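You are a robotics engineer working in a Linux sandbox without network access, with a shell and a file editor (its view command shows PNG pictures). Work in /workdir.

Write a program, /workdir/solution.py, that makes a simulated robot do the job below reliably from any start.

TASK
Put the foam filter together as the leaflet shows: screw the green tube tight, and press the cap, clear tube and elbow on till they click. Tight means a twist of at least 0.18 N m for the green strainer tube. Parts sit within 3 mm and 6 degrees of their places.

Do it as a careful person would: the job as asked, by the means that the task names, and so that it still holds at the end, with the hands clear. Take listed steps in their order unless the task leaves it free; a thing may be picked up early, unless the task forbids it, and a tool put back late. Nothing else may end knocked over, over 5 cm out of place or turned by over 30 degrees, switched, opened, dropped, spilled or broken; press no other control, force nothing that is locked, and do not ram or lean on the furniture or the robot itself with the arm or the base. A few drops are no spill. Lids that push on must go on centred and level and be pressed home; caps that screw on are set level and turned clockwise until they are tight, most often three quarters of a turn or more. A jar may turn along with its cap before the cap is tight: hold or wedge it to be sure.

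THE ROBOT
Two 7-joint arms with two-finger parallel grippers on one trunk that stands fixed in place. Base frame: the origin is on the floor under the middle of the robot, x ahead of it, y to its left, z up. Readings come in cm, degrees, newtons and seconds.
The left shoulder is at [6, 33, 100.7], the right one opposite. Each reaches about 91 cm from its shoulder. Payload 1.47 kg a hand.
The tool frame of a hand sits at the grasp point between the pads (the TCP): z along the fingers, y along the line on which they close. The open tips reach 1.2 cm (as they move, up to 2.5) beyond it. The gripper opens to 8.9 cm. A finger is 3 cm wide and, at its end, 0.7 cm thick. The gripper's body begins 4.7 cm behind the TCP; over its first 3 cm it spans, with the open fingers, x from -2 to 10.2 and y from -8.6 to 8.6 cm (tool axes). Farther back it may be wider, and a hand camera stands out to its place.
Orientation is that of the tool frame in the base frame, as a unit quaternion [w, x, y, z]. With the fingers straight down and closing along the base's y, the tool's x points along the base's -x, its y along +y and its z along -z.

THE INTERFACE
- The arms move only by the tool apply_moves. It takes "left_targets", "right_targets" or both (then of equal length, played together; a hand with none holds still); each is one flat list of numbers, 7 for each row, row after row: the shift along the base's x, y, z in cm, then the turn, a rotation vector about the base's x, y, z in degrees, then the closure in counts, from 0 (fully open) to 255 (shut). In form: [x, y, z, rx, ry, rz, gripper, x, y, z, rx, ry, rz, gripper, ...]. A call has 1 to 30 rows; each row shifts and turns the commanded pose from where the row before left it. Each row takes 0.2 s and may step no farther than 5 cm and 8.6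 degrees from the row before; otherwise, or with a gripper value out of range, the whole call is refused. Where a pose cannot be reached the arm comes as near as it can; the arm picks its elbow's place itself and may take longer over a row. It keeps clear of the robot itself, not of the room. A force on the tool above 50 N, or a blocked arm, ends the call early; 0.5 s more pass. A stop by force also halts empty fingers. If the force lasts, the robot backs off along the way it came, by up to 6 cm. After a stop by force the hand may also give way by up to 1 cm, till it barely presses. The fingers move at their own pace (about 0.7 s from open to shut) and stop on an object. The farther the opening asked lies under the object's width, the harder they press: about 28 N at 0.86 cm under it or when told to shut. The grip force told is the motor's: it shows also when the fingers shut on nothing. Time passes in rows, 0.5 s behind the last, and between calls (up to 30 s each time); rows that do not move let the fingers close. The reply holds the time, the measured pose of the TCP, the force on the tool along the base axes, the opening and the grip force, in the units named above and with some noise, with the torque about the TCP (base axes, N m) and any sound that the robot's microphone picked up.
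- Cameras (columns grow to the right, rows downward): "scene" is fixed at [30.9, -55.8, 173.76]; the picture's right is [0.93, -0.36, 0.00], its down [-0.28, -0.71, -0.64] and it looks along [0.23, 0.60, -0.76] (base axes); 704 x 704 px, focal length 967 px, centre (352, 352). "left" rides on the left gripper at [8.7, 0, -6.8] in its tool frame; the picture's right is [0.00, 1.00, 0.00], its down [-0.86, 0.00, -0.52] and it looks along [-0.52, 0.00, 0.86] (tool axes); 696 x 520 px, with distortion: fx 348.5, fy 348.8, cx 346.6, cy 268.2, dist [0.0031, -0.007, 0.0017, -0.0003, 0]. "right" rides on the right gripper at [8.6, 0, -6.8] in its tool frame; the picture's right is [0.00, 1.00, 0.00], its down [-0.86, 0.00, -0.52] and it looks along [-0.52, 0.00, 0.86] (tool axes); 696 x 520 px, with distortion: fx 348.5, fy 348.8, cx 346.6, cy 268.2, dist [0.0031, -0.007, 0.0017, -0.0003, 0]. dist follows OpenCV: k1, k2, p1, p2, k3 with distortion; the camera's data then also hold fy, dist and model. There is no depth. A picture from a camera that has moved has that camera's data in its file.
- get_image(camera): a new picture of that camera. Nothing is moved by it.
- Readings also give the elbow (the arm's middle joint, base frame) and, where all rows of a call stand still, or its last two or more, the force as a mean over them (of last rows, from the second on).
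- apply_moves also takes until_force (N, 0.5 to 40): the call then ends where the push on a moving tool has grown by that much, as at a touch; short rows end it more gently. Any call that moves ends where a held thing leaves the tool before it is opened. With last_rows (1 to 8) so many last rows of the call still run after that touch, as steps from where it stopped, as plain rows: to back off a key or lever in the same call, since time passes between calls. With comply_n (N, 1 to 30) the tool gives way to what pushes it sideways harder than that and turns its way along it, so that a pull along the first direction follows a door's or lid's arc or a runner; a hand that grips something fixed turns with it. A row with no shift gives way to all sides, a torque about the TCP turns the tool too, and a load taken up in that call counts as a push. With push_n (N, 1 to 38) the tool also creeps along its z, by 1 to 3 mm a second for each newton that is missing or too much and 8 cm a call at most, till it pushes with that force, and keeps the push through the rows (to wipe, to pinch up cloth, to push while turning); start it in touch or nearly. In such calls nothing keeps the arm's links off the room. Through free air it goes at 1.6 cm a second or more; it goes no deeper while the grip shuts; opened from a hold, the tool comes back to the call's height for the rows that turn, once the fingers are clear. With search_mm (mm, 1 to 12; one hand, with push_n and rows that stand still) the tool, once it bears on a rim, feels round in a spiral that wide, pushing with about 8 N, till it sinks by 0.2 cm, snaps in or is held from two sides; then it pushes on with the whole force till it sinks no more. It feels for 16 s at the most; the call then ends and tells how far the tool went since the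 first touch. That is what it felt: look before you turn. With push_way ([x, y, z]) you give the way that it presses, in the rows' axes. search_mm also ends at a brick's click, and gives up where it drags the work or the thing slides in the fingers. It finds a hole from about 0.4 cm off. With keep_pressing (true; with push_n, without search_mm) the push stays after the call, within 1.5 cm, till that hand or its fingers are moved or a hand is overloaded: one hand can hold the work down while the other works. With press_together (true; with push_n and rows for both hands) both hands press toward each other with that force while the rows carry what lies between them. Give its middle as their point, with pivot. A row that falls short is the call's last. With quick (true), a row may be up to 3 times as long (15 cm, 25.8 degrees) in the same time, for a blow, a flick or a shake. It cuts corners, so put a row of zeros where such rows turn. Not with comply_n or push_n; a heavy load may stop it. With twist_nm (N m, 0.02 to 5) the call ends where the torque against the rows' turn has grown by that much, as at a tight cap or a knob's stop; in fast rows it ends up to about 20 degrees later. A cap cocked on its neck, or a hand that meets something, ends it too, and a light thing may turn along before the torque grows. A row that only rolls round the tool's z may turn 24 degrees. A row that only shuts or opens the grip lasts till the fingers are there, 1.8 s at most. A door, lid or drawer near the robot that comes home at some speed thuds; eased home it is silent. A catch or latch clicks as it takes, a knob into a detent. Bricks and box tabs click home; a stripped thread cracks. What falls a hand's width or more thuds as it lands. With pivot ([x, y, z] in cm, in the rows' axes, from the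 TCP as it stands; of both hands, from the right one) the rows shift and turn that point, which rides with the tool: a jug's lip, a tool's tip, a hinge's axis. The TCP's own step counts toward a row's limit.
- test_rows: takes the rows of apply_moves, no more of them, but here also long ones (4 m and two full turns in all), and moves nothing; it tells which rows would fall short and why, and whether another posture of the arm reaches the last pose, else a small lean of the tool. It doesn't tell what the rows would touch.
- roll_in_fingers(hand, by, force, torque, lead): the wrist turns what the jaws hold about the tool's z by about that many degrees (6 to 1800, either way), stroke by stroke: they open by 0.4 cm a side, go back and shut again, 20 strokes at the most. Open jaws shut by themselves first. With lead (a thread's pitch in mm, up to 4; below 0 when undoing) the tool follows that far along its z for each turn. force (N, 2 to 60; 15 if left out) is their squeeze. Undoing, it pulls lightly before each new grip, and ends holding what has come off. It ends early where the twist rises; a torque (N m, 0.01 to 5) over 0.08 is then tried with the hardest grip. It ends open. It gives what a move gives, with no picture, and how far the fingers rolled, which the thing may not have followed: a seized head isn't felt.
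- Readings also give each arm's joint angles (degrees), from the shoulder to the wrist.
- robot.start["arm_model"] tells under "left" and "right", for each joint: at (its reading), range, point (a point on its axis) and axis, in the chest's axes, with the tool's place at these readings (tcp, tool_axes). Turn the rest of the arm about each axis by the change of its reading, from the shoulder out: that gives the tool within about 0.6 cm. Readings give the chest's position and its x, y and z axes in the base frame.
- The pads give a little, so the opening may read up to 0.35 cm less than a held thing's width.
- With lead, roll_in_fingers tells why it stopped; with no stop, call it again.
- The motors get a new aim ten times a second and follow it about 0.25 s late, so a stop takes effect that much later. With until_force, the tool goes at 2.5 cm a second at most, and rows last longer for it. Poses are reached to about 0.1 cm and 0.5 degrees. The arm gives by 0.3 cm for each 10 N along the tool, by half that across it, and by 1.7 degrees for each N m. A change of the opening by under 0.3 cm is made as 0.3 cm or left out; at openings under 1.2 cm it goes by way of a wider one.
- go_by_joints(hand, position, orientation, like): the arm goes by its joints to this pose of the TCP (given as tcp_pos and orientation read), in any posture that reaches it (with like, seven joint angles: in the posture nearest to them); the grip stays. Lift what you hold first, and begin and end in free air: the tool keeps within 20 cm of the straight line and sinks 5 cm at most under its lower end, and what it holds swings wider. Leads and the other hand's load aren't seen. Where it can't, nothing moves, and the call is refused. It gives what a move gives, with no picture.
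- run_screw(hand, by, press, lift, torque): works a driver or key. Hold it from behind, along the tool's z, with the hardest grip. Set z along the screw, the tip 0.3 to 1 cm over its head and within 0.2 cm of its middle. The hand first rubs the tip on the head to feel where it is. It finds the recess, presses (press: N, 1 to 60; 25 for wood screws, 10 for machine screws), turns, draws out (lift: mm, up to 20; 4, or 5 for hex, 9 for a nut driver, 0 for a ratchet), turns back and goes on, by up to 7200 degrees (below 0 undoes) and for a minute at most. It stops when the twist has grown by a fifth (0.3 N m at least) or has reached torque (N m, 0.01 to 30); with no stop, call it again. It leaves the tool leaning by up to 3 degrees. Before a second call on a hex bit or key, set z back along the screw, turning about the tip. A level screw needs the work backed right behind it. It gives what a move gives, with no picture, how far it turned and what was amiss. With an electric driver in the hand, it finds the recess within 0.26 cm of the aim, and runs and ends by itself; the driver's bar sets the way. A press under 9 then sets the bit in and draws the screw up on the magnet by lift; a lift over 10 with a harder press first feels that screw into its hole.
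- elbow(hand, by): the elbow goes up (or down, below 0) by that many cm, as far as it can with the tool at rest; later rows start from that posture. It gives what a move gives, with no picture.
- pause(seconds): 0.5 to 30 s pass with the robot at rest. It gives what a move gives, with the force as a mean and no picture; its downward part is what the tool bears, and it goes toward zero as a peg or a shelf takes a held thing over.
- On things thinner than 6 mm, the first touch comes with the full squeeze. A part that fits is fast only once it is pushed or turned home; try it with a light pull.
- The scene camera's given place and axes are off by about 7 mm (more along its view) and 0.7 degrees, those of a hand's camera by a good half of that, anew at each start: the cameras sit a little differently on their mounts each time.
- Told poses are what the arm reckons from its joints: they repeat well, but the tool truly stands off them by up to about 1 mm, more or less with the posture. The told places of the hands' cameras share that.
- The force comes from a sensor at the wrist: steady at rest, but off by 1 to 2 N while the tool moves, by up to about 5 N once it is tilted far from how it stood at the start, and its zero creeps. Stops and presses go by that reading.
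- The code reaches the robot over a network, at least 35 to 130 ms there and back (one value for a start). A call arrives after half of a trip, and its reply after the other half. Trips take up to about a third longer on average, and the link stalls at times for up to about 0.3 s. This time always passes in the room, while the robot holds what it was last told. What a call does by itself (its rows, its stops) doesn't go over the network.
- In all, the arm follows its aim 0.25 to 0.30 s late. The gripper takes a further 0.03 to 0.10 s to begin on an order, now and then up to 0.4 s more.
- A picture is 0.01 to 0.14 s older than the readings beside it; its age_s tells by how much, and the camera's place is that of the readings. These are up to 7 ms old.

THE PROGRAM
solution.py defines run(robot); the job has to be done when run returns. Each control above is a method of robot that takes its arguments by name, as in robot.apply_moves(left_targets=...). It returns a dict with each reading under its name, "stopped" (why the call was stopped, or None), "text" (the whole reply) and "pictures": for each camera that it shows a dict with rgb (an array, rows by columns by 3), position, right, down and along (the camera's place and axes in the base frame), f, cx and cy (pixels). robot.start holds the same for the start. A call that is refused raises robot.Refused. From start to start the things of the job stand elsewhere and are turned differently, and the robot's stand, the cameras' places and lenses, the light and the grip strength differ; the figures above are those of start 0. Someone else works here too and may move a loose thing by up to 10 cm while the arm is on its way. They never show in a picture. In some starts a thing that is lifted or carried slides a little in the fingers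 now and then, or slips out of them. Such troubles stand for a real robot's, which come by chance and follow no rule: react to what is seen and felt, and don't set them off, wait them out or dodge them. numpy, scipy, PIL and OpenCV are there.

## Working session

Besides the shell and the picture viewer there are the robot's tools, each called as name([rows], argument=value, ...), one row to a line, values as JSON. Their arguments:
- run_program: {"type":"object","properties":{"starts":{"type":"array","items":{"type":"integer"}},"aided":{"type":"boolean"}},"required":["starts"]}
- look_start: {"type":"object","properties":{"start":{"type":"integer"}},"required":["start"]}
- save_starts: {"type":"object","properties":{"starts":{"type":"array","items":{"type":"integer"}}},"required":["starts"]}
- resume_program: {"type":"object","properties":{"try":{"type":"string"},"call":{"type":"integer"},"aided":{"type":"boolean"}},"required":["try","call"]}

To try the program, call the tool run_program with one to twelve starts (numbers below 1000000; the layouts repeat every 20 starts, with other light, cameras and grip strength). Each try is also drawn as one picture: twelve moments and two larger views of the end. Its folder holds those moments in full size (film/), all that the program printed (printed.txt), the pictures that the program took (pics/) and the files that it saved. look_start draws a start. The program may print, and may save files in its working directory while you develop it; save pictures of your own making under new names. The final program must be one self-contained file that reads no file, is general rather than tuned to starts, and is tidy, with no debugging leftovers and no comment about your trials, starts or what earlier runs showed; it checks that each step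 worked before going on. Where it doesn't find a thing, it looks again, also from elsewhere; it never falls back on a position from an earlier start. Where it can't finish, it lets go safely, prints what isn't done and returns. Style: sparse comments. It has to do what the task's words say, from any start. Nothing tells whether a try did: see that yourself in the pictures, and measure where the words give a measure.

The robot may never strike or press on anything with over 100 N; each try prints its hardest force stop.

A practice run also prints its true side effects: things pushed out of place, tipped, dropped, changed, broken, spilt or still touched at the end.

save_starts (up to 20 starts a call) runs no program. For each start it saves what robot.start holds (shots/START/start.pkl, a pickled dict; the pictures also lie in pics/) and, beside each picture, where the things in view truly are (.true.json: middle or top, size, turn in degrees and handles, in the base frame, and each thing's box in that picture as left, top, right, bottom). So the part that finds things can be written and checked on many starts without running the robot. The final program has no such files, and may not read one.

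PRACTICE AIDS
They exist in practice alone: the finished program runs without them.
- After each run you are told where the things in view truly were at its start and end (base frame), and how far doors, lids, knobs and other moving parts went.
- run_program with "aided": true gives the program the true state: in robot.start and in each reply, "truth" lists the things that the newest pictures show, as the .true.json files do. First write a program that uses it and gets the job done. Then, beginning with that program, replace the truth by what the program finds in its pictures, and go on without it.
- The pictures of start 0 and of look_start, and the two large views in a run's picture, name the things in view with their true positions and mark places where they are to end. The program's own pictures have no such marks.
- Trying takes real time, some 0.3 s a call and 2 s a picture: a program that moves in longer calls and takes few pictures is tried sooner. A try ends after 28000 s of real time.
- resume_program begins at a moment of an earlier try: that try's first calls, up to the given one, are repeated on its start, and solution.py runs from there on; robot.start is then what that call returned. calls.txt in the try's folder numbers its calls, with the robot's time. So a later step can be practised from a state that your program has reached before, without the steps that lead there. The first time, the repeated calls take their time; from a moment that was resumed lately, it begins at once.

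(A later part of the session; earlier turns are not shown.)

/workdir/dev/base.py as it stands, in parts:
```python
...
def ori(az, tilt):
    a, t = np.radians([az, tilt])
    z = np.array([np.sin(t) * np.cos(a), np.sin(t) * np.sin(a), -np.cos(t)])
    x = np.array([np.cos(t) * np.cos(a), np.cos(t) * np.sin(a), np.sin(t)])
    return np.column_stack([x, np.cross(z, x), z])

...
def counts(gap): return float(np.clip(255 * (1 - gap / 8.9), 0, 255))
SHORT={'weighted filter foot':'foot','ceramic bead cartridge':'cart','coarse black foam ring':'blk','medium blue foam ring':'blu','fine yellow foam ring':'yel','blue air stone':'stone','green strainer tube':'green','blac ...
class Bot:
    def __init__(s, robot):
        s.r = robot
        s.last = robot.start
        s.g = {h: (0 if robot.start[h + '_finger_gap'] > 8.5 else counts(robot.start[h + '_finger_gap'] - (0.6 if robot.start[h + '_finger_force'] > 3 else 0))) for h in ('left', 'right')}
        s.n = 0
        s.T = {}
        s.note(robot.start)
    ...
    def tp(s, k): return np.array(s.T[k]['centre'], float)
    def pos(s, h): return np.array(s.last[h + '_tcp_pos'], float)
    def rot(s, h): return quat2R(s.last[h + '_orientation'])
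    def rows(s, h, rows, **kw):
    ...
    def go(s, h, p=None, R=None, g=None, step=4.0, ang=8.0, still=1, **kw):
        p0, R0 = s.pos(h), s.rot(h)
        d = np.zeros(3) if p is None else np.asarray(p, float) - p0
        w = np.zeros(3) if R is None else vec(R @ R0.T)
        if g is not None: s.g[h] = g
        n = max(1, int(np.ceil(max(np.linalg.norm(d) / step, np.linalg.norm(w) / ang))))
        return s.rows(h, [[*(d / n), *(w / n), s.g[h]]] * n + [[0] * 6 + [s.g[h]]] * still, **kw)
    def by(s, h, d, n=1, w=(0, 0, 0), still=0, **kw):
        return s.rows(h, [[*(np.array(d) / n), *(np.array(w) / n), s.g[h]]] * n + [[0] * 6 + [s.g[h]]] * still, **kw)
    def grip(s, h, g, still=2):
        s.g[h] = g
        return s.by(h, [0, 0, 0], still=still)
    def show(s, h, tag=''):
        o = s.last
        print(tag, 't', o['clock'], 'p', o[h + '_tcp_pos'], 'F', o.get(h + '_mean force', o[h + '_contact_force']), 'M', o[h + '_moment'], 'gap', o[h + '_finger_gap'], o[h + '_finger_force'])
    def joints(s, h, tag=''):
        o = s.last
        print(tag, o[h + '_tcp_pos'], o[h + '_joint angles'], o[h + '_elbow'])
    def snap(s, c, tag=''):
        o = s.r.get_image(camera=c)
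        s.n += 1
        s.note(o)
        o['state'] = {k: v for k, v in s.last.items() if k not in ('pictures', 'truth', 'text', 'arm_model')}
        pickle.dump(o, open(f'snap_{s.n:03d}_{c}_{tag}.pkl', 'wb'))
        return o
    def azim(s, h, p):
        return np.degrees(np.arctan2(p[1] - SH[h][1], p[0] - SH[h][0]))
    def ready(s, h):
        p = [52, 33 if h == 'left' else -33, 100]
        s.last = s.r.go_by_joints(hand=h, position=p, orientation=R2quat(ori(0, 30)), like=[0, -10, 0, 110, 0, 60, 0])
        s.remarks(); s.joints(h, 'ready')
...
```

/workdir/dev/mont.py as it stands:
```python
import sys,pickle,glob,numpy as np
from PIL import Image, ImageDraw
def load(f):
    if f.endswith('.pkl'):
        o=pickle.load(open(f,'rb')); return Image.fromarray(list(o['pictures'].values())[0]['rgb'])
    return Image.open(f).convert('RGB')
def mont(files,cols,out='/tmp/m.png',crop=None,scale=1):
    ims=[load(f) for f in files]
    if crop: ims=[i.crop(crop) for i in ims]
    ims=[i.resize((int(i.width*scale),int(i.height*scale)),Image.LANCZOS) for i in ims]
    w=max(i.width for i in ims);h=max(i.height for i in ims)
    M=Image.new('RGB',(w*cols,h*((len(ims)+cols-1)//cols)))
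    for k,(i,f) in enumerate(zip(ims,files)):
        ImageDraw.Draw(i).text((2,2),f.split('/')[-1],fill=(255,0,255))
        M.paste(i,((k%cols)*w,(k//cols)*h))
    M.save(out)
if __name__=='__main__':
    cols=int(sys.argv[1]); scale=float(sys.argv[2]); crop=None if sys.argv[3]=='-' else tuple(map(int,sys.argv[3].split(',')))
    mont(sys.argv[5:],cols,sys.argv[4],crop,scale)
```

View /tmp/m.png

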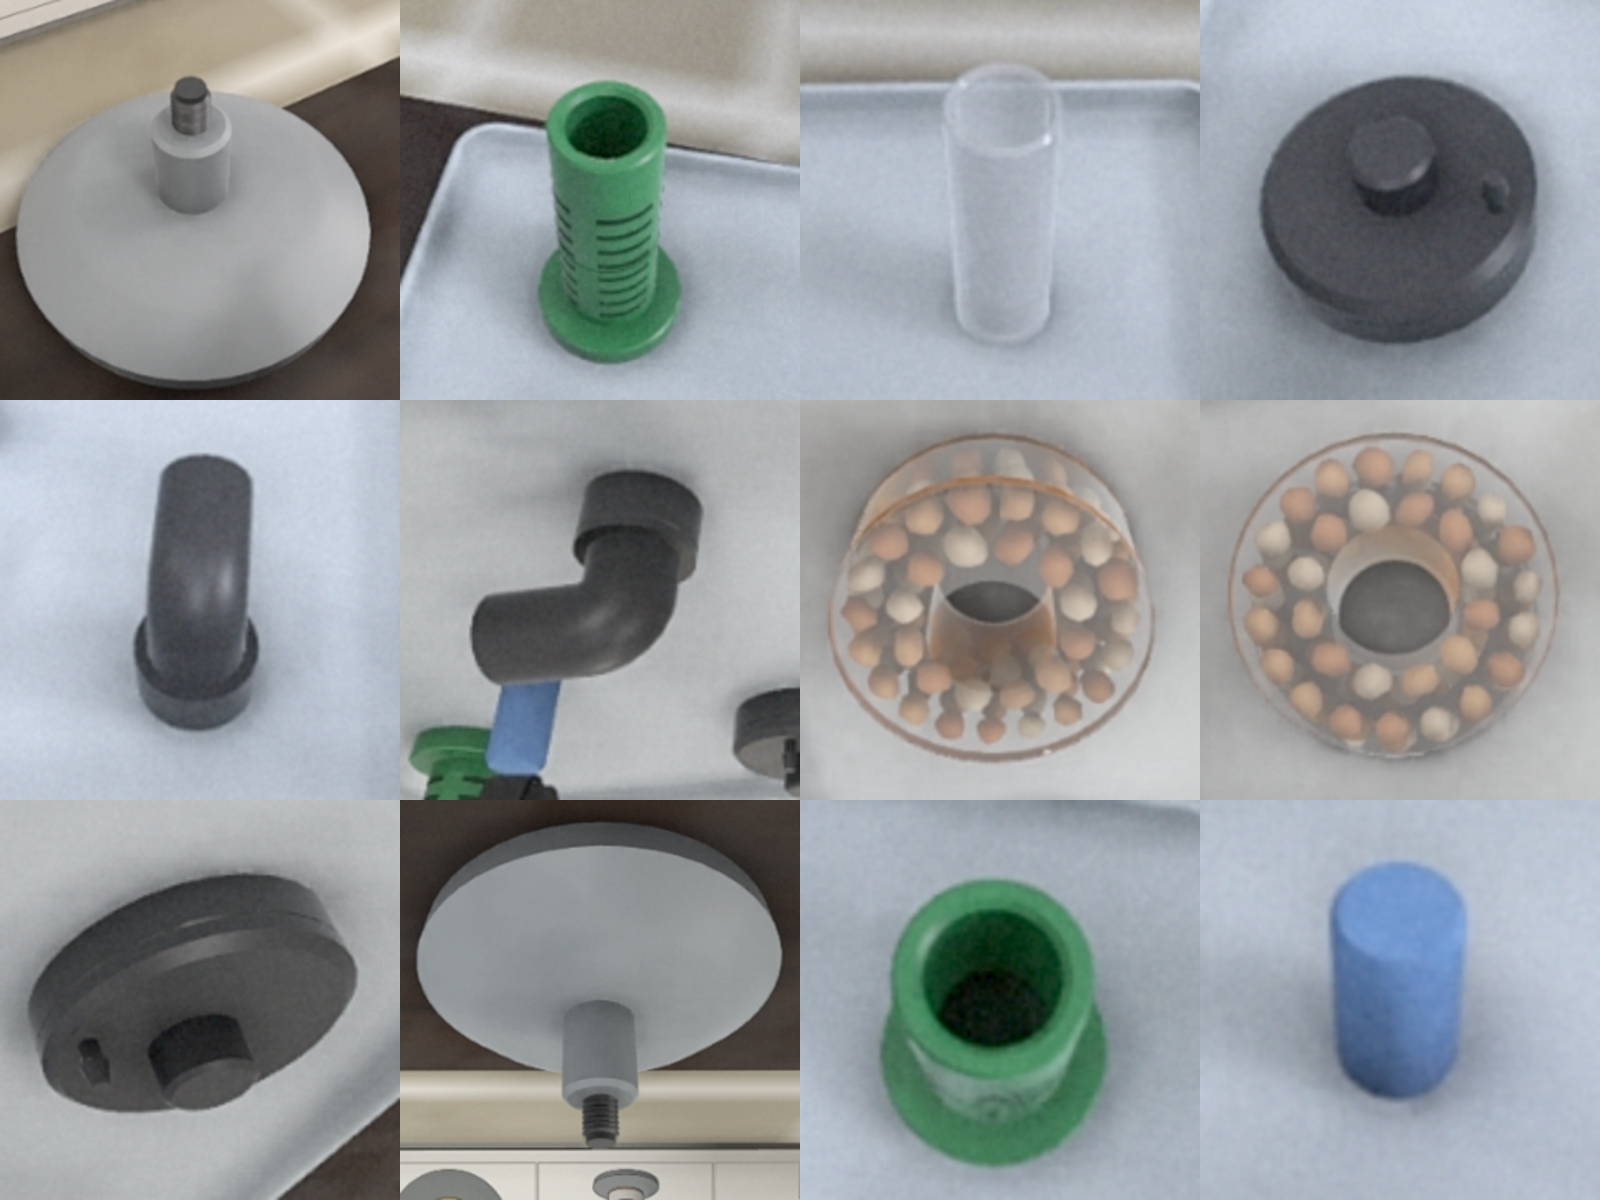

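```bash
cd /workdir; cat > dev/vis0.py <<'EOF'
import numpy as np, cv2, pickle
from scipy.spatial.transform import Rotation as Rot
from scipy.ndimage import map_coordinates
def rv(v): return Rot.from_rotvec(v).as_matrix()
def tip(gap): return np.sqrt(30.25-(gap/2-0.9)**2)-3.0
class View:
    def __init__(s, f):
        o=pickle.load(open(f,'rb')); s.f=f; s.o=o
        s.cam,P=list(o['pictures'].items())[0]
        s.rgb=P['rgb']; s.img=cv2.GaussianBlur(P['rgb'].astype(np.float32),(0,0),0.7)
        s.p=np.array(P['position']); R=np.column_stack([P['right'],P['down'],P['along']]); u,_,vt=np.linalg.svd(R); s.R=u@vt
        s.k=(P['f'],P.get('fy',P['f']),P['cx'],P['cy']); s.d=P.get('dist',np.zeros(5))
        st=o['state']; s.tcp=np.array(st[s.cam+'_tcp_pos']); q=st[s.cam+'_orientation']; s.TR=Rot.from_quat([*q[1:],q[0]]).as_matrix(); s.gap=st[s.cam+'_finger_gap']
    def pose(s,c): return s.p+s.R@c[:3], s.R@rv(c[3:])
    def proj(s,X,c):
        p,R=s.pose(c); Y=(X-p)@R; x=Y[:,0]/Y[:,2]; y=Y[:,1]/Y[:,2]; r2=x*x+y*y
        k1,k2,p1,p2,k3=s.d; g=1+r2*(k1+r2*(k2+r2*k3))
        return np.column_stack([s.k[0]*(x*g+2*p1*x*y+p2*(r2+2*x*x))+s.k[2]-.5, s.k[1]*(y*g+p1*(r2+2*y*y)+2*p2*x*y)+s.k[3]-.5])
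    def edges(s,uv,n,rng):
        t=np.arange(-rng-1,rng+1.01,0.5)
        tang=np.column_stack([-n[:,1],n[:,0]])
        prof=0
        for a in (-1,0,1):
            P=(uv+a*tang)[:,None]+t[None,:,None]*n[:,None]
            prof=prof+cv2.remap(s.img,P[...,0].astype(np.float32),P[...,1].astype(np.float32),cv2.INTER_CUBIC,borderMode=cv2.BORDER_REPLICATE)/3
        g=np.linalg.norm(prof[:,2:]-prof[:,:-2],axis=2); t=t[1:-1]
        pk=(g[:,1:-1]>=g[:,:-2])&(g[:,1:-1]>=g[:,2:])
        sc=np.where(pk,np.sqrt(g[:,1:-1])*np.exp(-0.5*(t[1:-1]/rng)**2),0)
        i=sc.argmax(1)+1; r=np.arange(len(i)); a,b,c=g[r,i-1],g[r,i],g[r,i+1]
        off=t[i]+0.25*(a-c)/np.minimum(a-2*b+c,-1e-6)
        return off,np.where(sc.max(1)>0,b,0)
def inside(solids,Q,eps=0.03):
    r=np.hypot(Q[...,0],Q[...,1]); z=Q[...,2]; m=np.zeros(r.shape,bool)
    for z0,z1,ra,rb,ri in solids:
        m|=(z>z0+eps*0.5)&(z<z1-eps*0.5)&(r<ra+(rb-ra)*(z-z0)/(z1-z0)-eps)&(r>ri+(eps if ri else -1))
    return m
STEPS=np.concatenate([np.arange(0.1,2,0.1),np.arange(2,14,0.2)])
def hidden(X,cam,bodies,view):
    d=cam-X; d/=np.linalg.norm(d,axis=1)[:,None]
    Q=X[:,None]+STEPS[None,:,None]*d[:,None]; m=np.zeros(len(X),bool)
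    for sol,p in bodies: m|=inside(sol,Q-p).any(1)
    Q=(cam-d[:,None]*np.arange(4,14,0.2)[None,:,None]-view.tcp)@view.TR
    m|=((abs(Q[...,0])<2.1)&(abs(Q[...,1])>view.gap/2-0.5)&(abs(Q[...,1])<view.gap/2+2.5)&(Q[...,2]<tip(view.gap)+0.5)).any(1)
    return m
EOF
cat > dev/dims.py <<'EOF'
import sys,glob; sys.path.insert(0,'dev')
from vis0 import *
from base import SHORT
from scipy.optimize import least_squares
# circles (r,z), sides (r,z0,z1)
C={'foot':[(5.3,0),(5.3,1.0),(1.05,1.8),(1.05,4.2),(0.85,4.4),(0.5,5.7),(0.4,5.8)],
 'cart':[(2.8,0),(2.8,2.6),(1.2,2.6),(1.2,0)],
 'blk':[(2.8,0),(2.8,2.2),(1.3,2.2),(1.3,0)],'blu':[(2.8,0),(2.8,1.8),(1.3,1.8),(1.3,0)],'yel':[(2.8,0),(2.8,1.6),(1.3,1.6),(1.3,0)],
 'green':[(1.9,0),(1.9,0.7),(1.2,7.4),(0.85,7.4)],'stone':[(0.7,0),(0.7,3.0)],'cap':[(2.3,0),(2.3,1.4),(0.7,2.4),(0.7,1.6)],'clear':[(0.9,0),(0.9,6.0)],'elb':[(1.2,0),(1.2,1.2)]}
SIDE={'foot':[(1.05,2,4.1),(0.5,4.6,5.6)],'green':[(1.2,1,7.2)],'stone':[(0.7,.2,2.8)],'clear':[(0.9,.2,5.8)]}
def solids(k):
    c=C[k]
    if k=='foot': return [(0,c[1][1],c[0][0],c[1][0],0),(c[1][1]-.05,c[2][1],c[1][0],c[2][0],0),(1,c[3][1],c[3][0],c[3][0],0),(c[3][1]-.05,c[4][1],c[3][0],c[4][0],0),(4,c[5][1],c[5][0],c[5][0],0)]
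    if k in('cart','blk','blu','yel'): return [(0,c[1][1],c[0][0],c[1][0],c[2][0])]
    if k=='green': return [(0,c[1][1],c[0][0],c[1][0],0),(0,c[2][1],c[2][0],c[2][0],c[3][0])]
    if k=='cap': return [(0,c[1][1],c[0][0],c[1][0],0),(c[1][1]-.05,1.6,c[1][0],c[1][0]-.2,0),(0,c[2][1],c[2][0],c[2][0],0)]
    if k=='elb': return [(0,1.2,1.2,1.2,0),(1.1,3.5,1.0,1.0,0)]
    return [(0,c[1][1],c[0][0],c[1][0],0)]
V=[View(f) for f in sorted(glob.glob('runs/003*/snap*'))[:19]]
pos={}
for v in V:
    for t in v.o['truth']:
        if t['name'] in SHORT: pos.setdefault(SHORT[t['name']],np.array([*t['centre'][:2],t['foot_top_z'][0]]))
pos0={k:p.copy() for k,p in pos.items()}
cor={'left':np.zeros(6),'right':np.zeros(6)}
C={k:np.array(c,float) for k,c in C.items()}; C0={k:c.copy() for k,c in C.items()}
SIDE={k:np.array(c,float) for k,c in SIDE.items()}
keys=list(pos)
def pack(): return np.concatenate([cor['left'],cor['right']]+[pos[k][:2] for k in keys]+[C[k].ravel() for k in keys]+[SIDE[k][:,0] for k in SIDE])
def unpack(x):
    cor['left'][:]=x[:6]; cor['right'][:]=x[6:12]; i=12
    for k in keys: pos[k][:2]=x[i:i+2]; i+=2
    for k in keys: n=C[k].size; C[k][:]=x[i:i+n].reshape(-1,2); i+=n
    for k in SIDE: n=len(SIDE[k]); SIDE[k][:,0]=x[i:i+n]; i+=n
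def pts(k,kind,j,a,z):
    r,zz=(C[k][j] if kind=='c' else (SIDE[k][j,0],z))
    return pos[k]+np.column_stack([r*np.cos(a),r*np.sin(a),zz+0*a])
x0=pack()
for it,rng in enumerate([14,10,6,4,3,2.5,2,2,1.5,1.5]):
    obs=[]
    for v in V:
        c=cor[v.cam]; cam=v.pose(c)[0]; B=[(solids(k),pos[k]) for k in keys]
        for k in keys:
            if np.linalg.norm(pos[k]-cam)>(26 if 'survey' not in v.f else 60): continue
            if it<3 and k not in('yel','blu','blk','stone','green','cap'): continue
            items=[('c',j,np.linspace(0,2*np.pi,48,endpoint=False),None) for j in range(len(C[k]))]
            for j,(r,z0,z1) in enumerate(SIDE.get(k,[])):
                d=cam-pos[k]; a0=np.arctan2(d[1],d[0]); q=r/np.hypot(d[0],d[1])
                if q<.7:
                    for sg in(-1,1): items.append(('s',j,np.full(10,a0+sg*np.arccos(q)),np.linspace(z0,z1,10)))
            for kind,j,a,z in items:
                X=pts(k,kind,j,a,z); T=np.column_stack([-np.sin(a),np.cos(a),0*a]) if kind=='c' else np.tile([0,0,1.],(len(a),1))
                uv=v.proj(X,c); t=v.proj(X+.01*T,c)-uv; n=np.column_stack([t[:,1],-t[:,0]]); n/=np.linalg.norm(n,axis=1)[:,None]
                ok=(uv[:,0]>8)&(uv[:,0]<688)&(uv[:,1]>8)&(uv[:,1]<512)&((X-cam)@v.R[:,2]>1)
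                if not ok.any(): continue
                ok&=~hidden(X,cam,[b for b in B if np.linalg.norm(b[1]-pos[k])<13],v)
                off,g=v.edges(uv,n,rng); ok&=g>3
                if ok.any(): obs.append((v,k,kind,j,a[ok],None if z is None else z[ok],(uv+off[:,None]*n)[ok],n[ok],np.minimum(g[ok]/15,1)))
    sig=np.r_[[.4]*3,[.007]*3,[.4]*3,[.007]*3,[.05]*(2*len(keys))]
    sd=np.concatenate([np.where((C0[k]==0),1e-4,(.15 if it>3 else 1e-3)).ravel() for k in keys]+[np.full(len(SIDE[k]),.1 if it>3 else 1e-3) for k in SIDE])
    sig=np.r_[sig,sd]
    def res(x):
        unpack(x)
        return np.concatenate([((v.proj(pts(k,kind,j,a,z),cor[v.cam])-u)*n).sum(1)*w for v,k,kind,j,a,z,u,n,w in obs])
    x=pack()
    r=res(x); J=np.column_stack([(res(x+1e-4*e)-r)/1e-4 for e in np.eye(len(x))]); dx=0*x
    for _ in range(8):
        w=1/(1+((r+J@dx)/(rng/4))**2)/4
        dx=np.linalg.solve(J.T@(J*w[:,None])+np.diag(sig**-2),-J.T@(w*r)-(x-x0)/sig**2)
    r=res(x+dx); print(it,len(r),np.median(abs(r)).round(3))
np.set_printoptions(precision=3,suppress=True,linewidth=200)
for c in cor: print(c,cor[c][:3],np.degrees(cor[c][3:]))
for k in keys: print(k,pos[k]-pos0[k],C[k].round(2).tolist(),SIDE[k][:,0] if k in SIDE else '')
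tiles=[]
for name,k in [('012','foot'),('011','foot'),('016','green'),('015','green'),('018','clear'),('019','stone'),('004','cart'),('006','yel'),('008','blk'),('010','blu'),('019','cap'),('003','cart')]:
    v=[v for v in V if 'snap_'+name in v.f][0]; O=[o for o in obs if o[0] is v and o[1]==k]
    if not O: tiles.append(np.zeros((400,400,3),'uint8')); continue
    U=np.vstack([v.proj(pts(*o[1:6]),cor[v.cam]) for o in O]); c=(U.max(0)+U.min(0))/2; h=(U.max(0)-U.min(0)).max()/2+8; sc=200/h
    t=cv2.warpAffine(v.rgb,np.array([[sc,0,200-sc*c[0]],[0,sc,200-sc*c[1]]]),(400,400),flags=cv2.INTER_CUBIC)
    for u in U: cv2.circle(t,tuple(np.round((u-c)*sc+200).astype(int)),1,(255,0,0),-1)
    tiles.append(t)
cv2.imwrite('/tmp/m.png',np.vstack([np.hstack(tiles[i:i+4]) for i in (0,4,8)])[...,::-1])
EOF
time python3 dev/dims.py
```

```text
0 4240 1.865
1 4314 0.812
2 4415 0.608
3 7633 0.674
4 7591 0.339
5 7074 0.297
6 7033 0.286
7 7047 0.288
8 6774 0.28
9 6909 0.274
left [0.246 0.529 0.843] [ 0.092 -0.224  0.125]
right [ 0.072 -0.216 -0.15 ] [0.107 0.315 0.45 ]
foot [ 0.061 -0.028  0.   ] [[5.19, 0.0], [5.31, 0.91], [1.06, 1.96], [1.04, 4.34], [0.88, 4.54], [0.46, 5.66], [0.41, 5.77]] [1.065 0.485]
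cart [ 0.033 -0.001  0.   ] [[2.76, 0.0], [2.82, 2.61], [1.12, 2.65], [1.23, 0.0]] 
blk [0.011 0.037 0.   ] [[2.77, 0.0], [2.78, 2.22], [1.24, 2.12], [1.35, 0.0]] 
blu [ 0.077 -0.026  0.   ] [[2.77, 0.0], [2.78, 1.82], [1.24, 1.71], [1.35, 0.0]] 
yel [ 0.066 -0.042  0.   ] [[2.75, 0.0], [2.79, 1.59], [1.24, 1.5], [1.3, -0.0]] 
stone [-0.005 -0.005  0.   ] [[0.7, 0.0], [0.73, 2.86]] [0.719]
green [0.052 0.009 0.   ] [[1.87, 0.0], [1.89, 0.71], [1.18, 7.34], [0.82, 7.3]] [1.184]
cap [0.072 0.012 0.   ] [[2.26, -0.0], [2.29, 1.29], [0.59, 2.34], [0.7, 1.55]] 
clear [ 0.013 -0.066  0.   ] [[0.88, -0.0], [0.89, 5.96]] [0.881]
elb [0.002 0.016 0.   ] [[1.26, -0.0], [1.17, 1.19]] 
real	0m14.771s
user	0m15.761s
sys	0m0.301s
```

View /tmp/m.png

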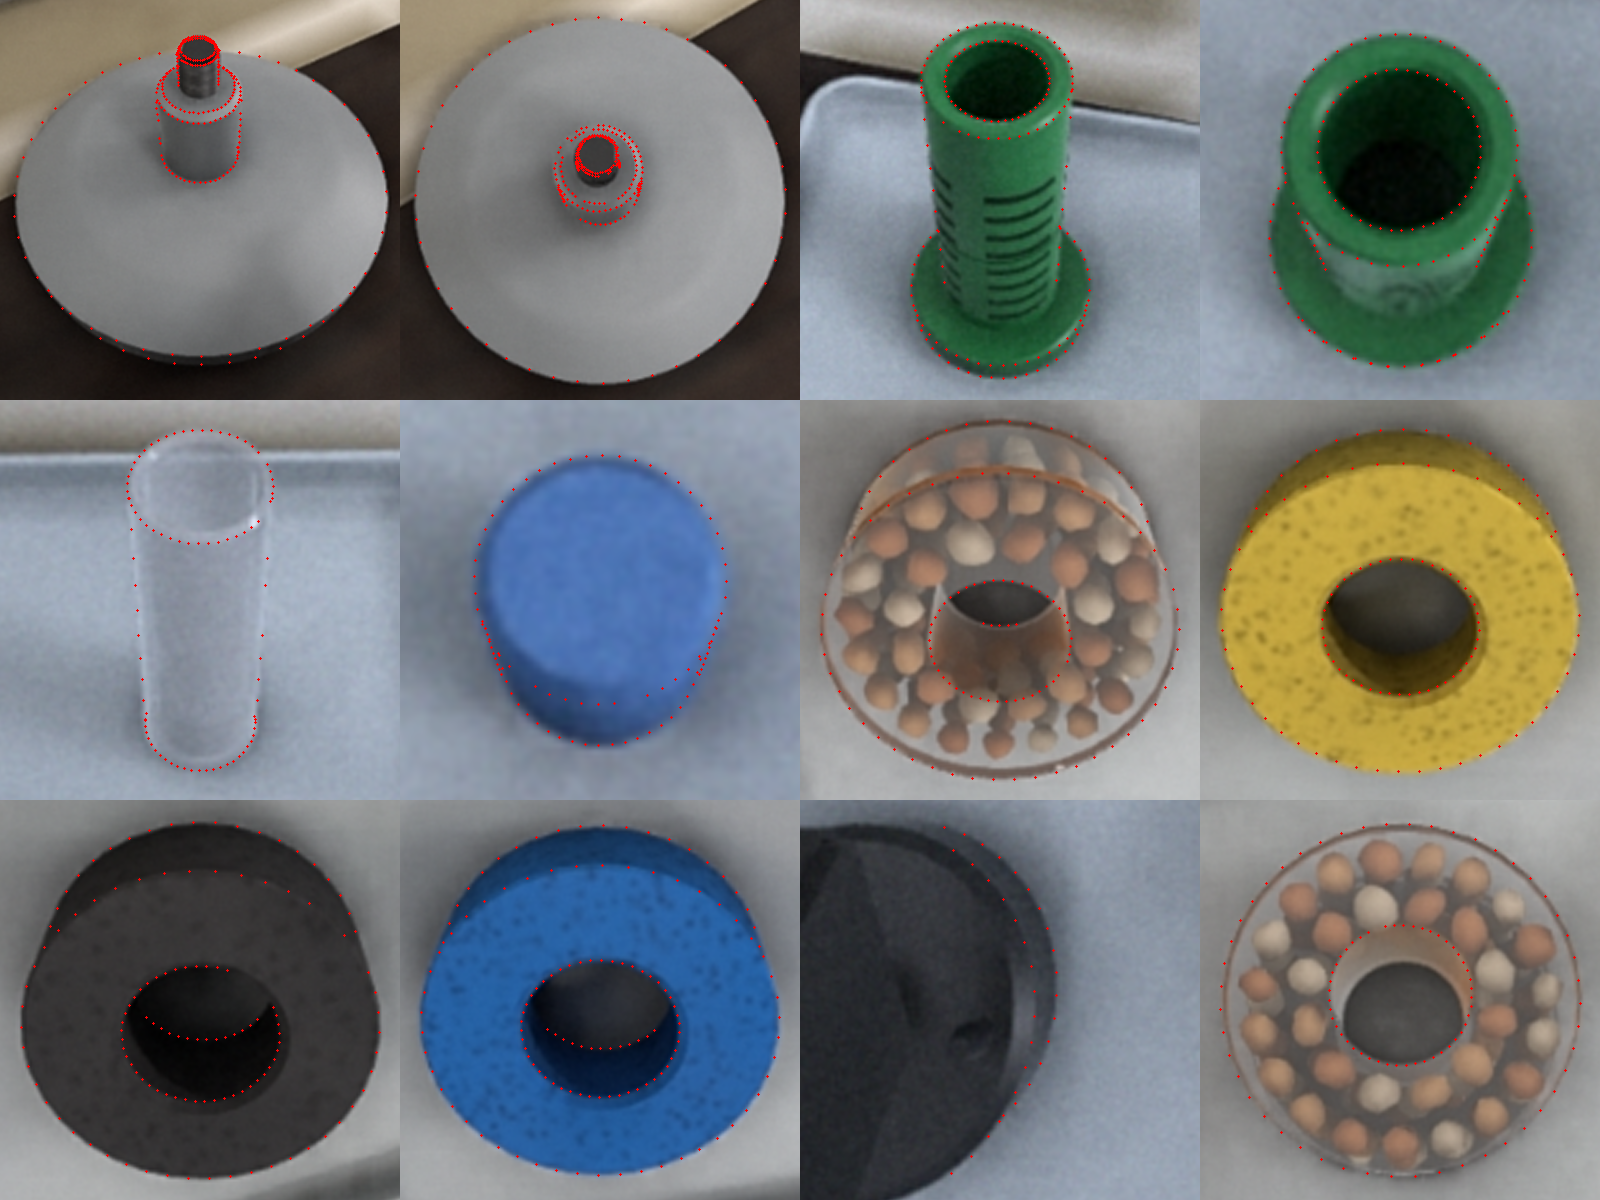

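```bash
cd /workdir; cat >> dev/base.py <<'EOF'

def tip(gap): return np.sqrt(30.25-(gap/2-0.9)**2)-3.0
def hold_offset(R, width, zc, u=0.):
    """TCP minus the part's bottom centre."""
    fwd = np.cross(R[:, 1], [0, 0, -1.]); fwd = -fwd if fwd @ R[:, 0] < 0 else fwd
    return np.array([0, 0, zc]) - u * fwd - R @ np.array([-1.5, 0, tip(width)])
def base_of(b, k):
    t = b.T[k]; return np.array([*t['centre'][:2], t['foot_top_z'][0]])
def tell(b, *ks):
    for k in ks: t = b.T[k]; print('    ', k, t['centre'], t['foot_top_z'], 'yaw', t['yaw'], 'tilt', t['tilt'])
def pick(b, h, k, width, zc, squeeze, tilt=40, az=None, u=0., lift=8):
    p = base_of(b, k); a = b.azim(h, p) if az is None else az; R = ori(a, tilt)
    g = p + hold_offset(R, width, zc, u)
    b.go(h, [*b.pos(h)[:2], max(b.pos(h)[2], 90)])
    b.go(h, [g[0], g[1], max(90, b.pos(h)[2])], R, g=counts(min(8.8, width + 2)))
    b.go(h, g + [0, 0, 4], R); b.snap(h, k + '_pre')
    p = base_of(b, k); g = p + hold_offset(R, width, zc, u)
    b.go(h, g, R, step=1.5); b.go(h, g, R); b.show(h, 'at')
    b.grip(h, counts(max(0, width - squeeze)), 3); b.show(h, 'grip')
    b.by(h, [0, 0, lift], 4, still=3); b.show(h, 'lifted')
    b.snap(h, k + '_held'); tell(b, k)
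def over(b, h, k, width, zc, z, tilt=40, az=None, u=0., high=92):
    f = base_of(b, 'foot'); a = b.azim(h, f) if az is None else az; R = ori(a, tilt)
    g = f + [0, 0, z] + hold_offset(R, width, zc, u)
    high = max(high, g[2] + 1)
    b.go(h, [*b.pos(h)[:2], high]); b.go(h, [g[0], g[1], high], R)
    b.go(h, g, R, step=2); b.go(h, g, R, still=3); b.snap(h, k + '_over'); tell(b, k, 'foot'); b.show(h, 'over'); b.joints(h)
def sink(b, h, n, d=0.2, lim=10):
    for i in range(n):
        o = b.by(h, [0, 0, -d], still=3); b.show(h, 'sink')
        if o[h + '_mean force'][2] > lim: break
EOF
cat dev/base.py > solution.py; cat >> solution.py <<'EOF'

def run(robot):
    b = Bot(robot)
    for h in ('left', 'right'): b.ready(h)
    h = 'left'
    pick(b, h, 'cart', 5.6, 0.4, 0.3)
    over(b, h, 'cart', 5.6, 0.4, 6.2)
    b.by(h, [0, 0, -1.4], 3); sink(b, h, 10, 0.4, 3)
    b.grip(h, counts(7.5)); b.by(h, [0, 0, 6], 3, still=1); b.snap(h, 'cart_done'); tell(b, 'cart', 'foot')
    b.go(h, [55, 25, 92], ori(-40, 50))
    h = 'right'
    pick(b, h, 'green', 2.4, 3.2, 0.9)
    over(b, h, 'green', 2.4, 3.2, 6.3)
    b.snap('left', 'side')
    sink(b, h, 12, 0.15, 5)
    b.snap(h, 'green_on'); tell(b, 'green', 'foot')
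EOF
```

```text
(no output)
```

run_program(starts=[13], aided=true)

```text
start 13: the program ran to its end; ended at 77 s after 56 calls; force stops 0; side effects: filter core is still touched; picture: runs/004_start13/film.png
truly, at the start (base frame, cm): weighted filter foot middle [64.7, -1.7, 77.9], turned -117.0 degrees; ceramic bead cartridge middle [65.9, 28.4, 76.7], turned -84.0 degrees; coarse black foam ring middle [56.6, 17.0, 76.5], turned -84.0 degrees; medium blue foam ring middle [55.5, 27.4, 76.3], turned -84.0 degrees; fine yellow foam ring middle [66.9, 18.1, 76.2], turned -84.0 degrees; blue air stone middle [56.2, -25.2, 76.9], turned -87.0 degrees; green strainer tube middle [61.4, -19.5, 79.1], turned -87.0 degrees; black filter cap middle [49.9, -20.0, 76.6], turned -87.0 degrees; clear lift tube middle [61.9, -30.9, 78.4], turned -87.0 degrees; black outlet elbow middle [51.2, -31.4, 77.2], turned 3.0 degrees; foam tray middle [61.2, 22.7, 75.6], turned -84.0 degrees; fittings tray middle [55.7, -25.2, 75.7], turned -87.0 degrees
truly, at the end (base frame, cm): weighted filter foot middle [64.7, -1.7, 77.9], turned -117.0 degrees; ceramic bead cartridge middle [64.8, -1.7, 78.3], turned -109.0 degrees; coarse black foam ring middle [56.6, 17.0, 76.5], turned -84.0 degrees; medium blue foam ring middle [55.5, 27.4, 76.3], turned -84.0 degrees; fine yellow foam ring middle [66.9, 18.1, 76.2], turned -84.0 degrees; blue air stone middle [56.2, -25.2, 76.9], turned -87.0 degrees; green strainer tube middle [64.7, -1.7, 83.7], turned -73.0 degrees; black filter cap middle [49.9, -20.0, 76.6], turned -87.0 degrees; clear lift tube middle [61.9, -30.9, 78.4], turned -87.0 degrees; black outlet elbow middle [51.2, -31.4, 77.2],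 turned 3.0 degrees; foam tray middle [61.2, 22.7, 75.6], turned -84.0 degrees; foam filter leaflet middle [86.0, 10.5, 88.3], turned -90.0 degrees; fittings tray middle [55.7, -25.2, 75.7], turned -87.0 degrees; twisted tape scrap middle [71.5, 46.8, 75.3], turned -112.0 degrees; tape dispenser middle [86.9, 39.1, 77.7], turned -79.0 degrees; polythene bag middle [95.4, -21.4, 78.2]
truly, parts that move: right near flap turns from 90 (shut) to 0 (open) degrees: 0.1 at the start, 0.1 to 0.1 on the way, 0.1 at the end; box near wall turns from 0 (shut) to 90 (open) degrees: -0 at the start, -0 to -0 on the way, -0 at the end; tare key slides from 0 (shut) to 2 (open) mm: -0 at the start, -0 to -0 on the way, -0 at the end; on/off key slides from 0 (shut) to 2 (open) mm: -0 at the start, -0 to -0 on the way, -0 at the end; tape roll turns from 0 (shut) to 360 (open) degrees: 0 at the start, 0 to 0 on the way, 0 at the end
.03, 0.11, 0.0] gap 5.47 16.7
sink t 31.4 p [64.53, -1.63, 81.61] F [-0.63, 0.27, 1.58] M [0.0, 0.03, 0.01] gap 5.47 16.4
sink t 32.8 p [64.48, -1.62, 81.23] F [0.18, 0.07, -0.43] M [0.0, 0.04, -0.01] gap 5.47 17.0
sink t 34.2 p [64.5, -1.63, 80.81] F [0.11, 0.4, -0.49] M [-0.02, 0.05, -0.02] gap 5.47 16.2
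sink t 35.6 p [64.5, -1.63, 80.44] F [-0.13, 0.4, -0.39] M [-0.02, 0.03, -0.01] gap 5.47 16.4
sink t 37.0 p [64.49, -1.61, 80.07] F [0.03, 0.17, -0.08] M [-0.02, 0.04, -0.01] gap 5.47 16.4
sink t 38.4 p [64.51, -1.62, 80.04] F [-2.27, 1.32, 4.38] M [0.0, -0.04, 0.0] gap 5.47 16.7
     cart [64.8, -1.8, 78.3] [77.0, 79.6] yaw -110.0 tilt 0
     foot [64.7, -1.7, 77.9] [75.0, 80.8] yaw -117.0 tilt 0
at t 51.2 p [60.97, -19.59, 81.48] F [0.3, 0.0, -0.1] M [-0.01, 0.02, 0.01] gap 4.45 0.0
grip t 53.0 p [60.93, -19.6, 81.51] F [0.1, -0.2, -0.07] M [0.03, 0.01, 0.05] gap 2.37 27.5
lifted t 55.0 p [60.95, -19.59, 89.53] F [0.23, -0.32, -0.31] M [0.04, 0.01, 0.05] gap 2.37 27.8
     green [61.4, -19.4, 87.1] [83.4, 90.8] yaw -88.0 tilt 0
     green [64.7, -1.7, 85.0] [81.3, 88.7] yaw -73.0 tilt 0
     foot [64.7, -1.7, 77.9] [75.0, 80.8] yaw -117.0 tilt 0
over t 61.0 p [64.29, -1.93, 87.38] F [0.11, -0.32, -0.25] M [0.04, 0.04, 0.07] gap 2.37 27.4
 [64.29, -1.93, 87.38] [36.2, 27.4, -4.0, 114.9, 34.3, -2.8, -29.9] [20.79, -22.59, 124.33]
sink t 62.6 p [64.28, -1.91, 87.28] F [0.19, -0.25, -0.35] M [0.04, 0.01, 0.05] gap 2.37 28.1
sink t 64.0 p [64.31, -1.91, 87.08] F [0.14, -0.16, -0.12] M [0.0, 0.03, 0.04] gap 2.37 27.8
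sink t 65.4 p [64.3, -1.92, 86.96] F [0.11, -0.15, -0.19] M [0.02, 0.02, 0.04] gap 2.37 27.3
sink t 66.8 p [64.31, -1.92, 86.75] F [0.27, -0.29, -0.15] M [0.0, 0.03, 0.05] gap 2.37 28.0
sink t 68.2 p [64.3, -1.94, 86.64] F [0.24, -0.48, -0.02] M [0.01, 0.04, 0.05] gap 2.37 27.7
sink t 69.6 p [64.31, -1.95, 86.53] F [0.52, -0.38, -0.22] M [0.02, 0.03, 0.07] gap 2.37 27.4
sink t 71.0 p [64.32, -1.93, 86.32] F [0.03, -0.49, -0.27] M [0.06, -0.01, 0.06] gap 2.37 27.7
sink t 72.4 p [64.31, -1.95, 86.16] F [0.32, -0.62, -1.29] M [0.08, 0.06, 0.04] gap 2.37 26.8
sink t 73.8 p [64.29, -1.95, 86.16] F [1.58, -1.53, 1.09] M [0.1, 0.03, 0.04] gap 2.37 27.6
sink t 75.2 p [64.31, -1.96, 86.14] F [0.57, -2.31, 4.61] M [0.08, 0.12, 0.04] gap 2.37 27.6
sink t 76.7 p [64.31, -1.95, 86.14] F [0.91, -2.75, 5.62] M [0.2, 0.08, 0.06] gap 2.37 27.5
     green [64.7, -1.7, 83.7] [80.0, 87.5] yaw -73.0 tilt 0
     foot [64.7, -1.7, 77.9] [75.0, 80.8] yaw -117.0 tilt 0
```

```bash
cd /workdir; head -c 3200 runs/004*/printed.txt; tail -2 runs/004*/calls.txt;  python3 dev/mont.py 3 0.7 - /tmp/m.png runs/004*/snap*
```

```text
ready [52.01, 33.01, 99.97] [32.4, -24.8, -31.9, 143.7, -25.9, 29.5, 18.8] [0.51, 39.81, 129.19]
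ready [52.0, -33.02, 99.99] [31.3, -24.6, -31.0, 143.7, -24.7, 29.4, 17.9] [0.49, -39.51, 129.19]
at t 15.0 p [65.61, 28.42, 78.43] F [0.1, 0.1, 0.2] M [-0.01, 0.05, 0.0] gap 7.6 0.0
grip t 17.0 p [65.62, 28.42, 78.43] F [0.06, 0.13, 0.24] M [0.01, 0.05, 0.0] gap 5.47 16.5
lifted t 19.0 p [65.69, 28.5, 86.44] F [-0.03, 0.36, -0.64] M [-0.02, -0.02, -0.01] gap 5.47 16.3
     cart [66.0, 28.5, 84.7] [83.4, 86.0] yaw -84.0 tilt 0
     cart [64.8, -1.7, 82.5] [81.2, 83.8] yaw -110.0 tilt 0
     foot [64.7, -1.7, 77.9] [75.0, 80.8] yaw -117.0 tilt 0
over t 25.8 p [64.54, -1.62, 84.24] F [-0.03, 0.15, -0.42] M [-0.02, 0.01, 0.0] gap 5.47 16.2
 [64.54, -1.62, 84.24] [37.4, 34.3, -1.8, 108.9, 40.2, -4.0, -35.3] [22.7, 20.49, 121.89]
sink t 28.5 p [64.54, -1.63, 82.41] F [0.13, 0.16, -0.23] M [-0.02, 0.06, -0.02] gap 5.47 16.4
sink t 30.0 p [64.53, -1.6, 82.3] F [-1.29, 0.44, 2.91] M [0.03, 0.11, 0.0] gap 5.47 16.7
sink t 31.4 p [64.53, -1.63, 81.61] F [-0.63, 0.27, 1.58] M [0.0, 0.03, 0.01] gap 5.47 16.4
sink t 32.8 p [64.48, -1.62, 81.23] F [0.18, 0.07, -0.43] M [0.0, 0.04, -0.01] gap 5.47 17.0
sink t 34.2 p [64.5, -1.63, 80.81] F [0.11, 0.4, -0.49] M [-0.02, 0.05, -0.02] gap 5.47 16.2
sink t 35.6 p [64.5, -1.63, 80.44] F [-0.13, 0.4, -0.39] M [-0.02, 0.03, -0.01] gap 5.47 16.4
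sink t 37.0 p [64.49, -1.61, 80.07] F [0.03, 0.17, -0.08] M [-0.02, 0.04, -0.01] gap 5.47 16.4
sink t 38.4 p [64.51, -1.62, 80.04] F [-2.27, 1.32, 4.38] M [0.0, -0.04, 0.0] gap 5.47 16.7
     cart [64.8, -1.8, 78.3] [77.0, 79.6] yaw -110.0 tilt 0
     foot [64.7, -1.7, 77.9] [75.0, 80.8] yaw -117.0 tilt 0
at t 51.2 p [60.97, -19.59, 81.48] F [0.3, 0.0, -0.1] M [-0.01, 0.02, 0.01] gap 4.45 0.0
grip t 53.0 p [60.93, -19.6, 81.51] F [0.1, -0.2, -0.07] M [0.03, 0.01, 0.05] gap 2.37 27.5
lifted t 55.0 p [60.95, -19.59, 89.53] F [0.23, -0.32, -0.31] M [0.04, 0.01, 0.05] gap 2.37 27.8
     green [61.4, -19.4, 87.1] [83.4, 90.8] yaw -88.0 tilt 0
     green [64.7, -1.7, 85.0] [81.3, 88.7] yaw -73.0 tilt 0
     foot [64.7, -1.7, 77.9] [75.0, 80.8] yaw -117.0 tilt 0
over t 61.0 p [64.29, -1.93, 87.38] F [0.11, -0.32, -0.25] M [0.04, 0.04, 0.07] gap 2.37 27.4
 [64.29, -1.93, 87.38] [36.2, 27.4, -4.0, 114.9, 34.3, -2.8, -29.9] [20.79, -22.59, 124.33]
sink t 62.6 p [64.28, -1.91, 87.28] F [0.19, -0.25, -0.35] M [0.04, 0.01, 0.05] gap 2.37 28.1
sink t 64.0 p [64.31, -1.91, 87.08] F [0.14, -0.16, -0.12] M [0.0, 0.03, 0.04] gap 2.37 27.8
sink t 65.4 p [64.3, -1.92, 86.96] F [0.11, -0.15, -0.19] M [0.02, 0.02, 0.04] gap 2.37 27.3
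sink t 66.8 p [64.31, -1.92, 86.75] F [0.27, -0.29, -0.15] M [0.0, 0.03, 0.05] gap 2.37 28.0
sink t 68.2 p [64.3, -1.94, 86.64] F [0.24, -0.48, -0.02] M [0.01, 0.04, 0.05] gap 2.37 27.7
sink t 69.6 p [64.31, -1.95, 86.53] F [0.52, -0.38, -0.22] M [0.02, 0.03, 0.07] gap 2.37 27.4
sink t 71.0 p [64.32, -1.93, 86.32] F [0.03, -0.49, -0.27] M [0.06, -0.01, 0.06] gap 2.37 27.7
sink t 72.4 p [64.31, -1.95, 86.16] F [0.32, -0.62, -1.29] M [0.08, 0.06, 0.04] gap 2.37 26.8
sink t 73.8 p [64.29, -1.95, 86.16] F [1.58, -1.53, 1.09] M [0.1, 0.03, 0.04] gap 2.37 27.6
sink t 75.2 p [64.55 76.7 s apply_moves
56 76.8 s get_image
```

View /tmp/m.png

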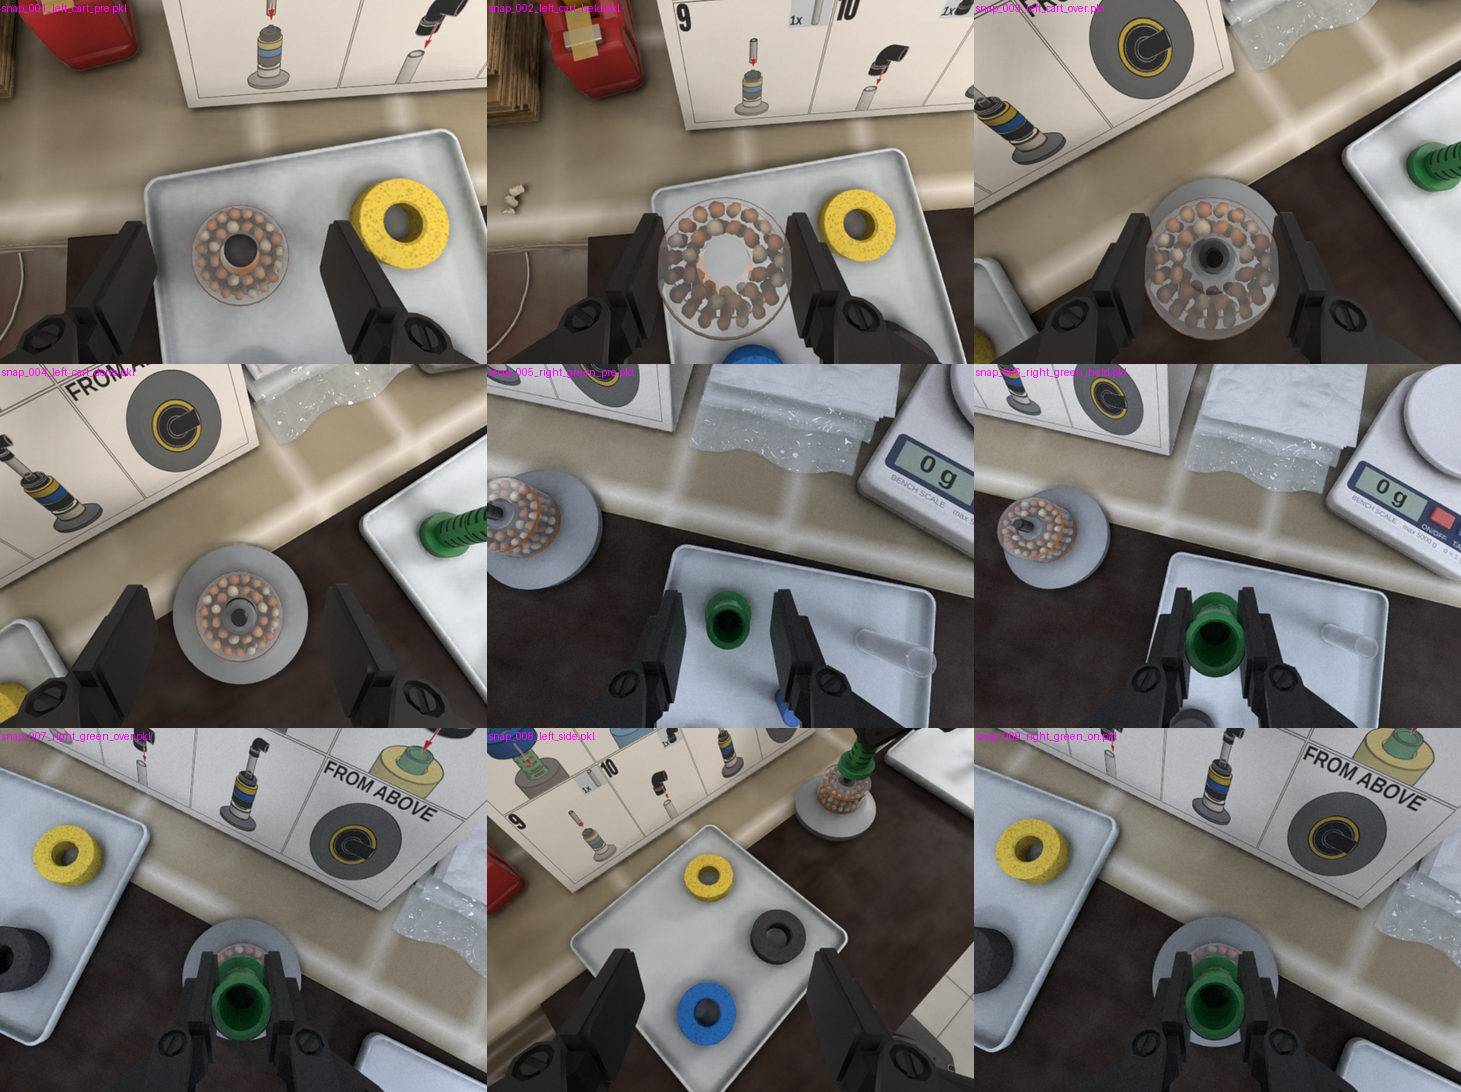

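```bash
cd /workdir; cat dev/base.py > solution.py; cat >> solution.py <<'EOF'

def run(robot):
    b = Bot(robot)
    h = 'right'
    b.last = robot.pause(seconds=0.5); b.g[h] = counts(1.5)
    b.snap(h, 'start')
    axis = np.array([64.72, -1.7])
    def piv(): return [*(axis - b.pos(h)[:2]), 0.]
    def twist():
        o = b.last; F = np.array(o.get(h + '_mean force', o[h + '_contact_force'])); M = np.array(o[h + '_moment']); r = -np.array(piv()) / 100
        return round(M[2] + np.cross(r, F)[2], 3)
    a = 0
    for s in range(14):
        for part in range(1 if s == 0 else 2):
            o = b.by(h, [0, 0, 0], 6, w=[0, 0, -45], still=2, pivot=piv(), push_n=5, push_way=[0, 0, -1], twist_nm=0.15)
            b.show(h, f'turn {twist()}')
            if o['stopped']: break
        b.snap(h, 'turned'); tell(b, 'green', 'foot')
        if o['stopped']: break
        b.grip(h, counts(3.4), 0)
        b.by(h, [0, 0, 0], 12, w=[0, 0, 90], still=1, pivot=piv()); b.joints(h)
        b.grip(h, counts(1.5), 2); b.show(h, 'shut')
EOF
```

```text
(no output)
```

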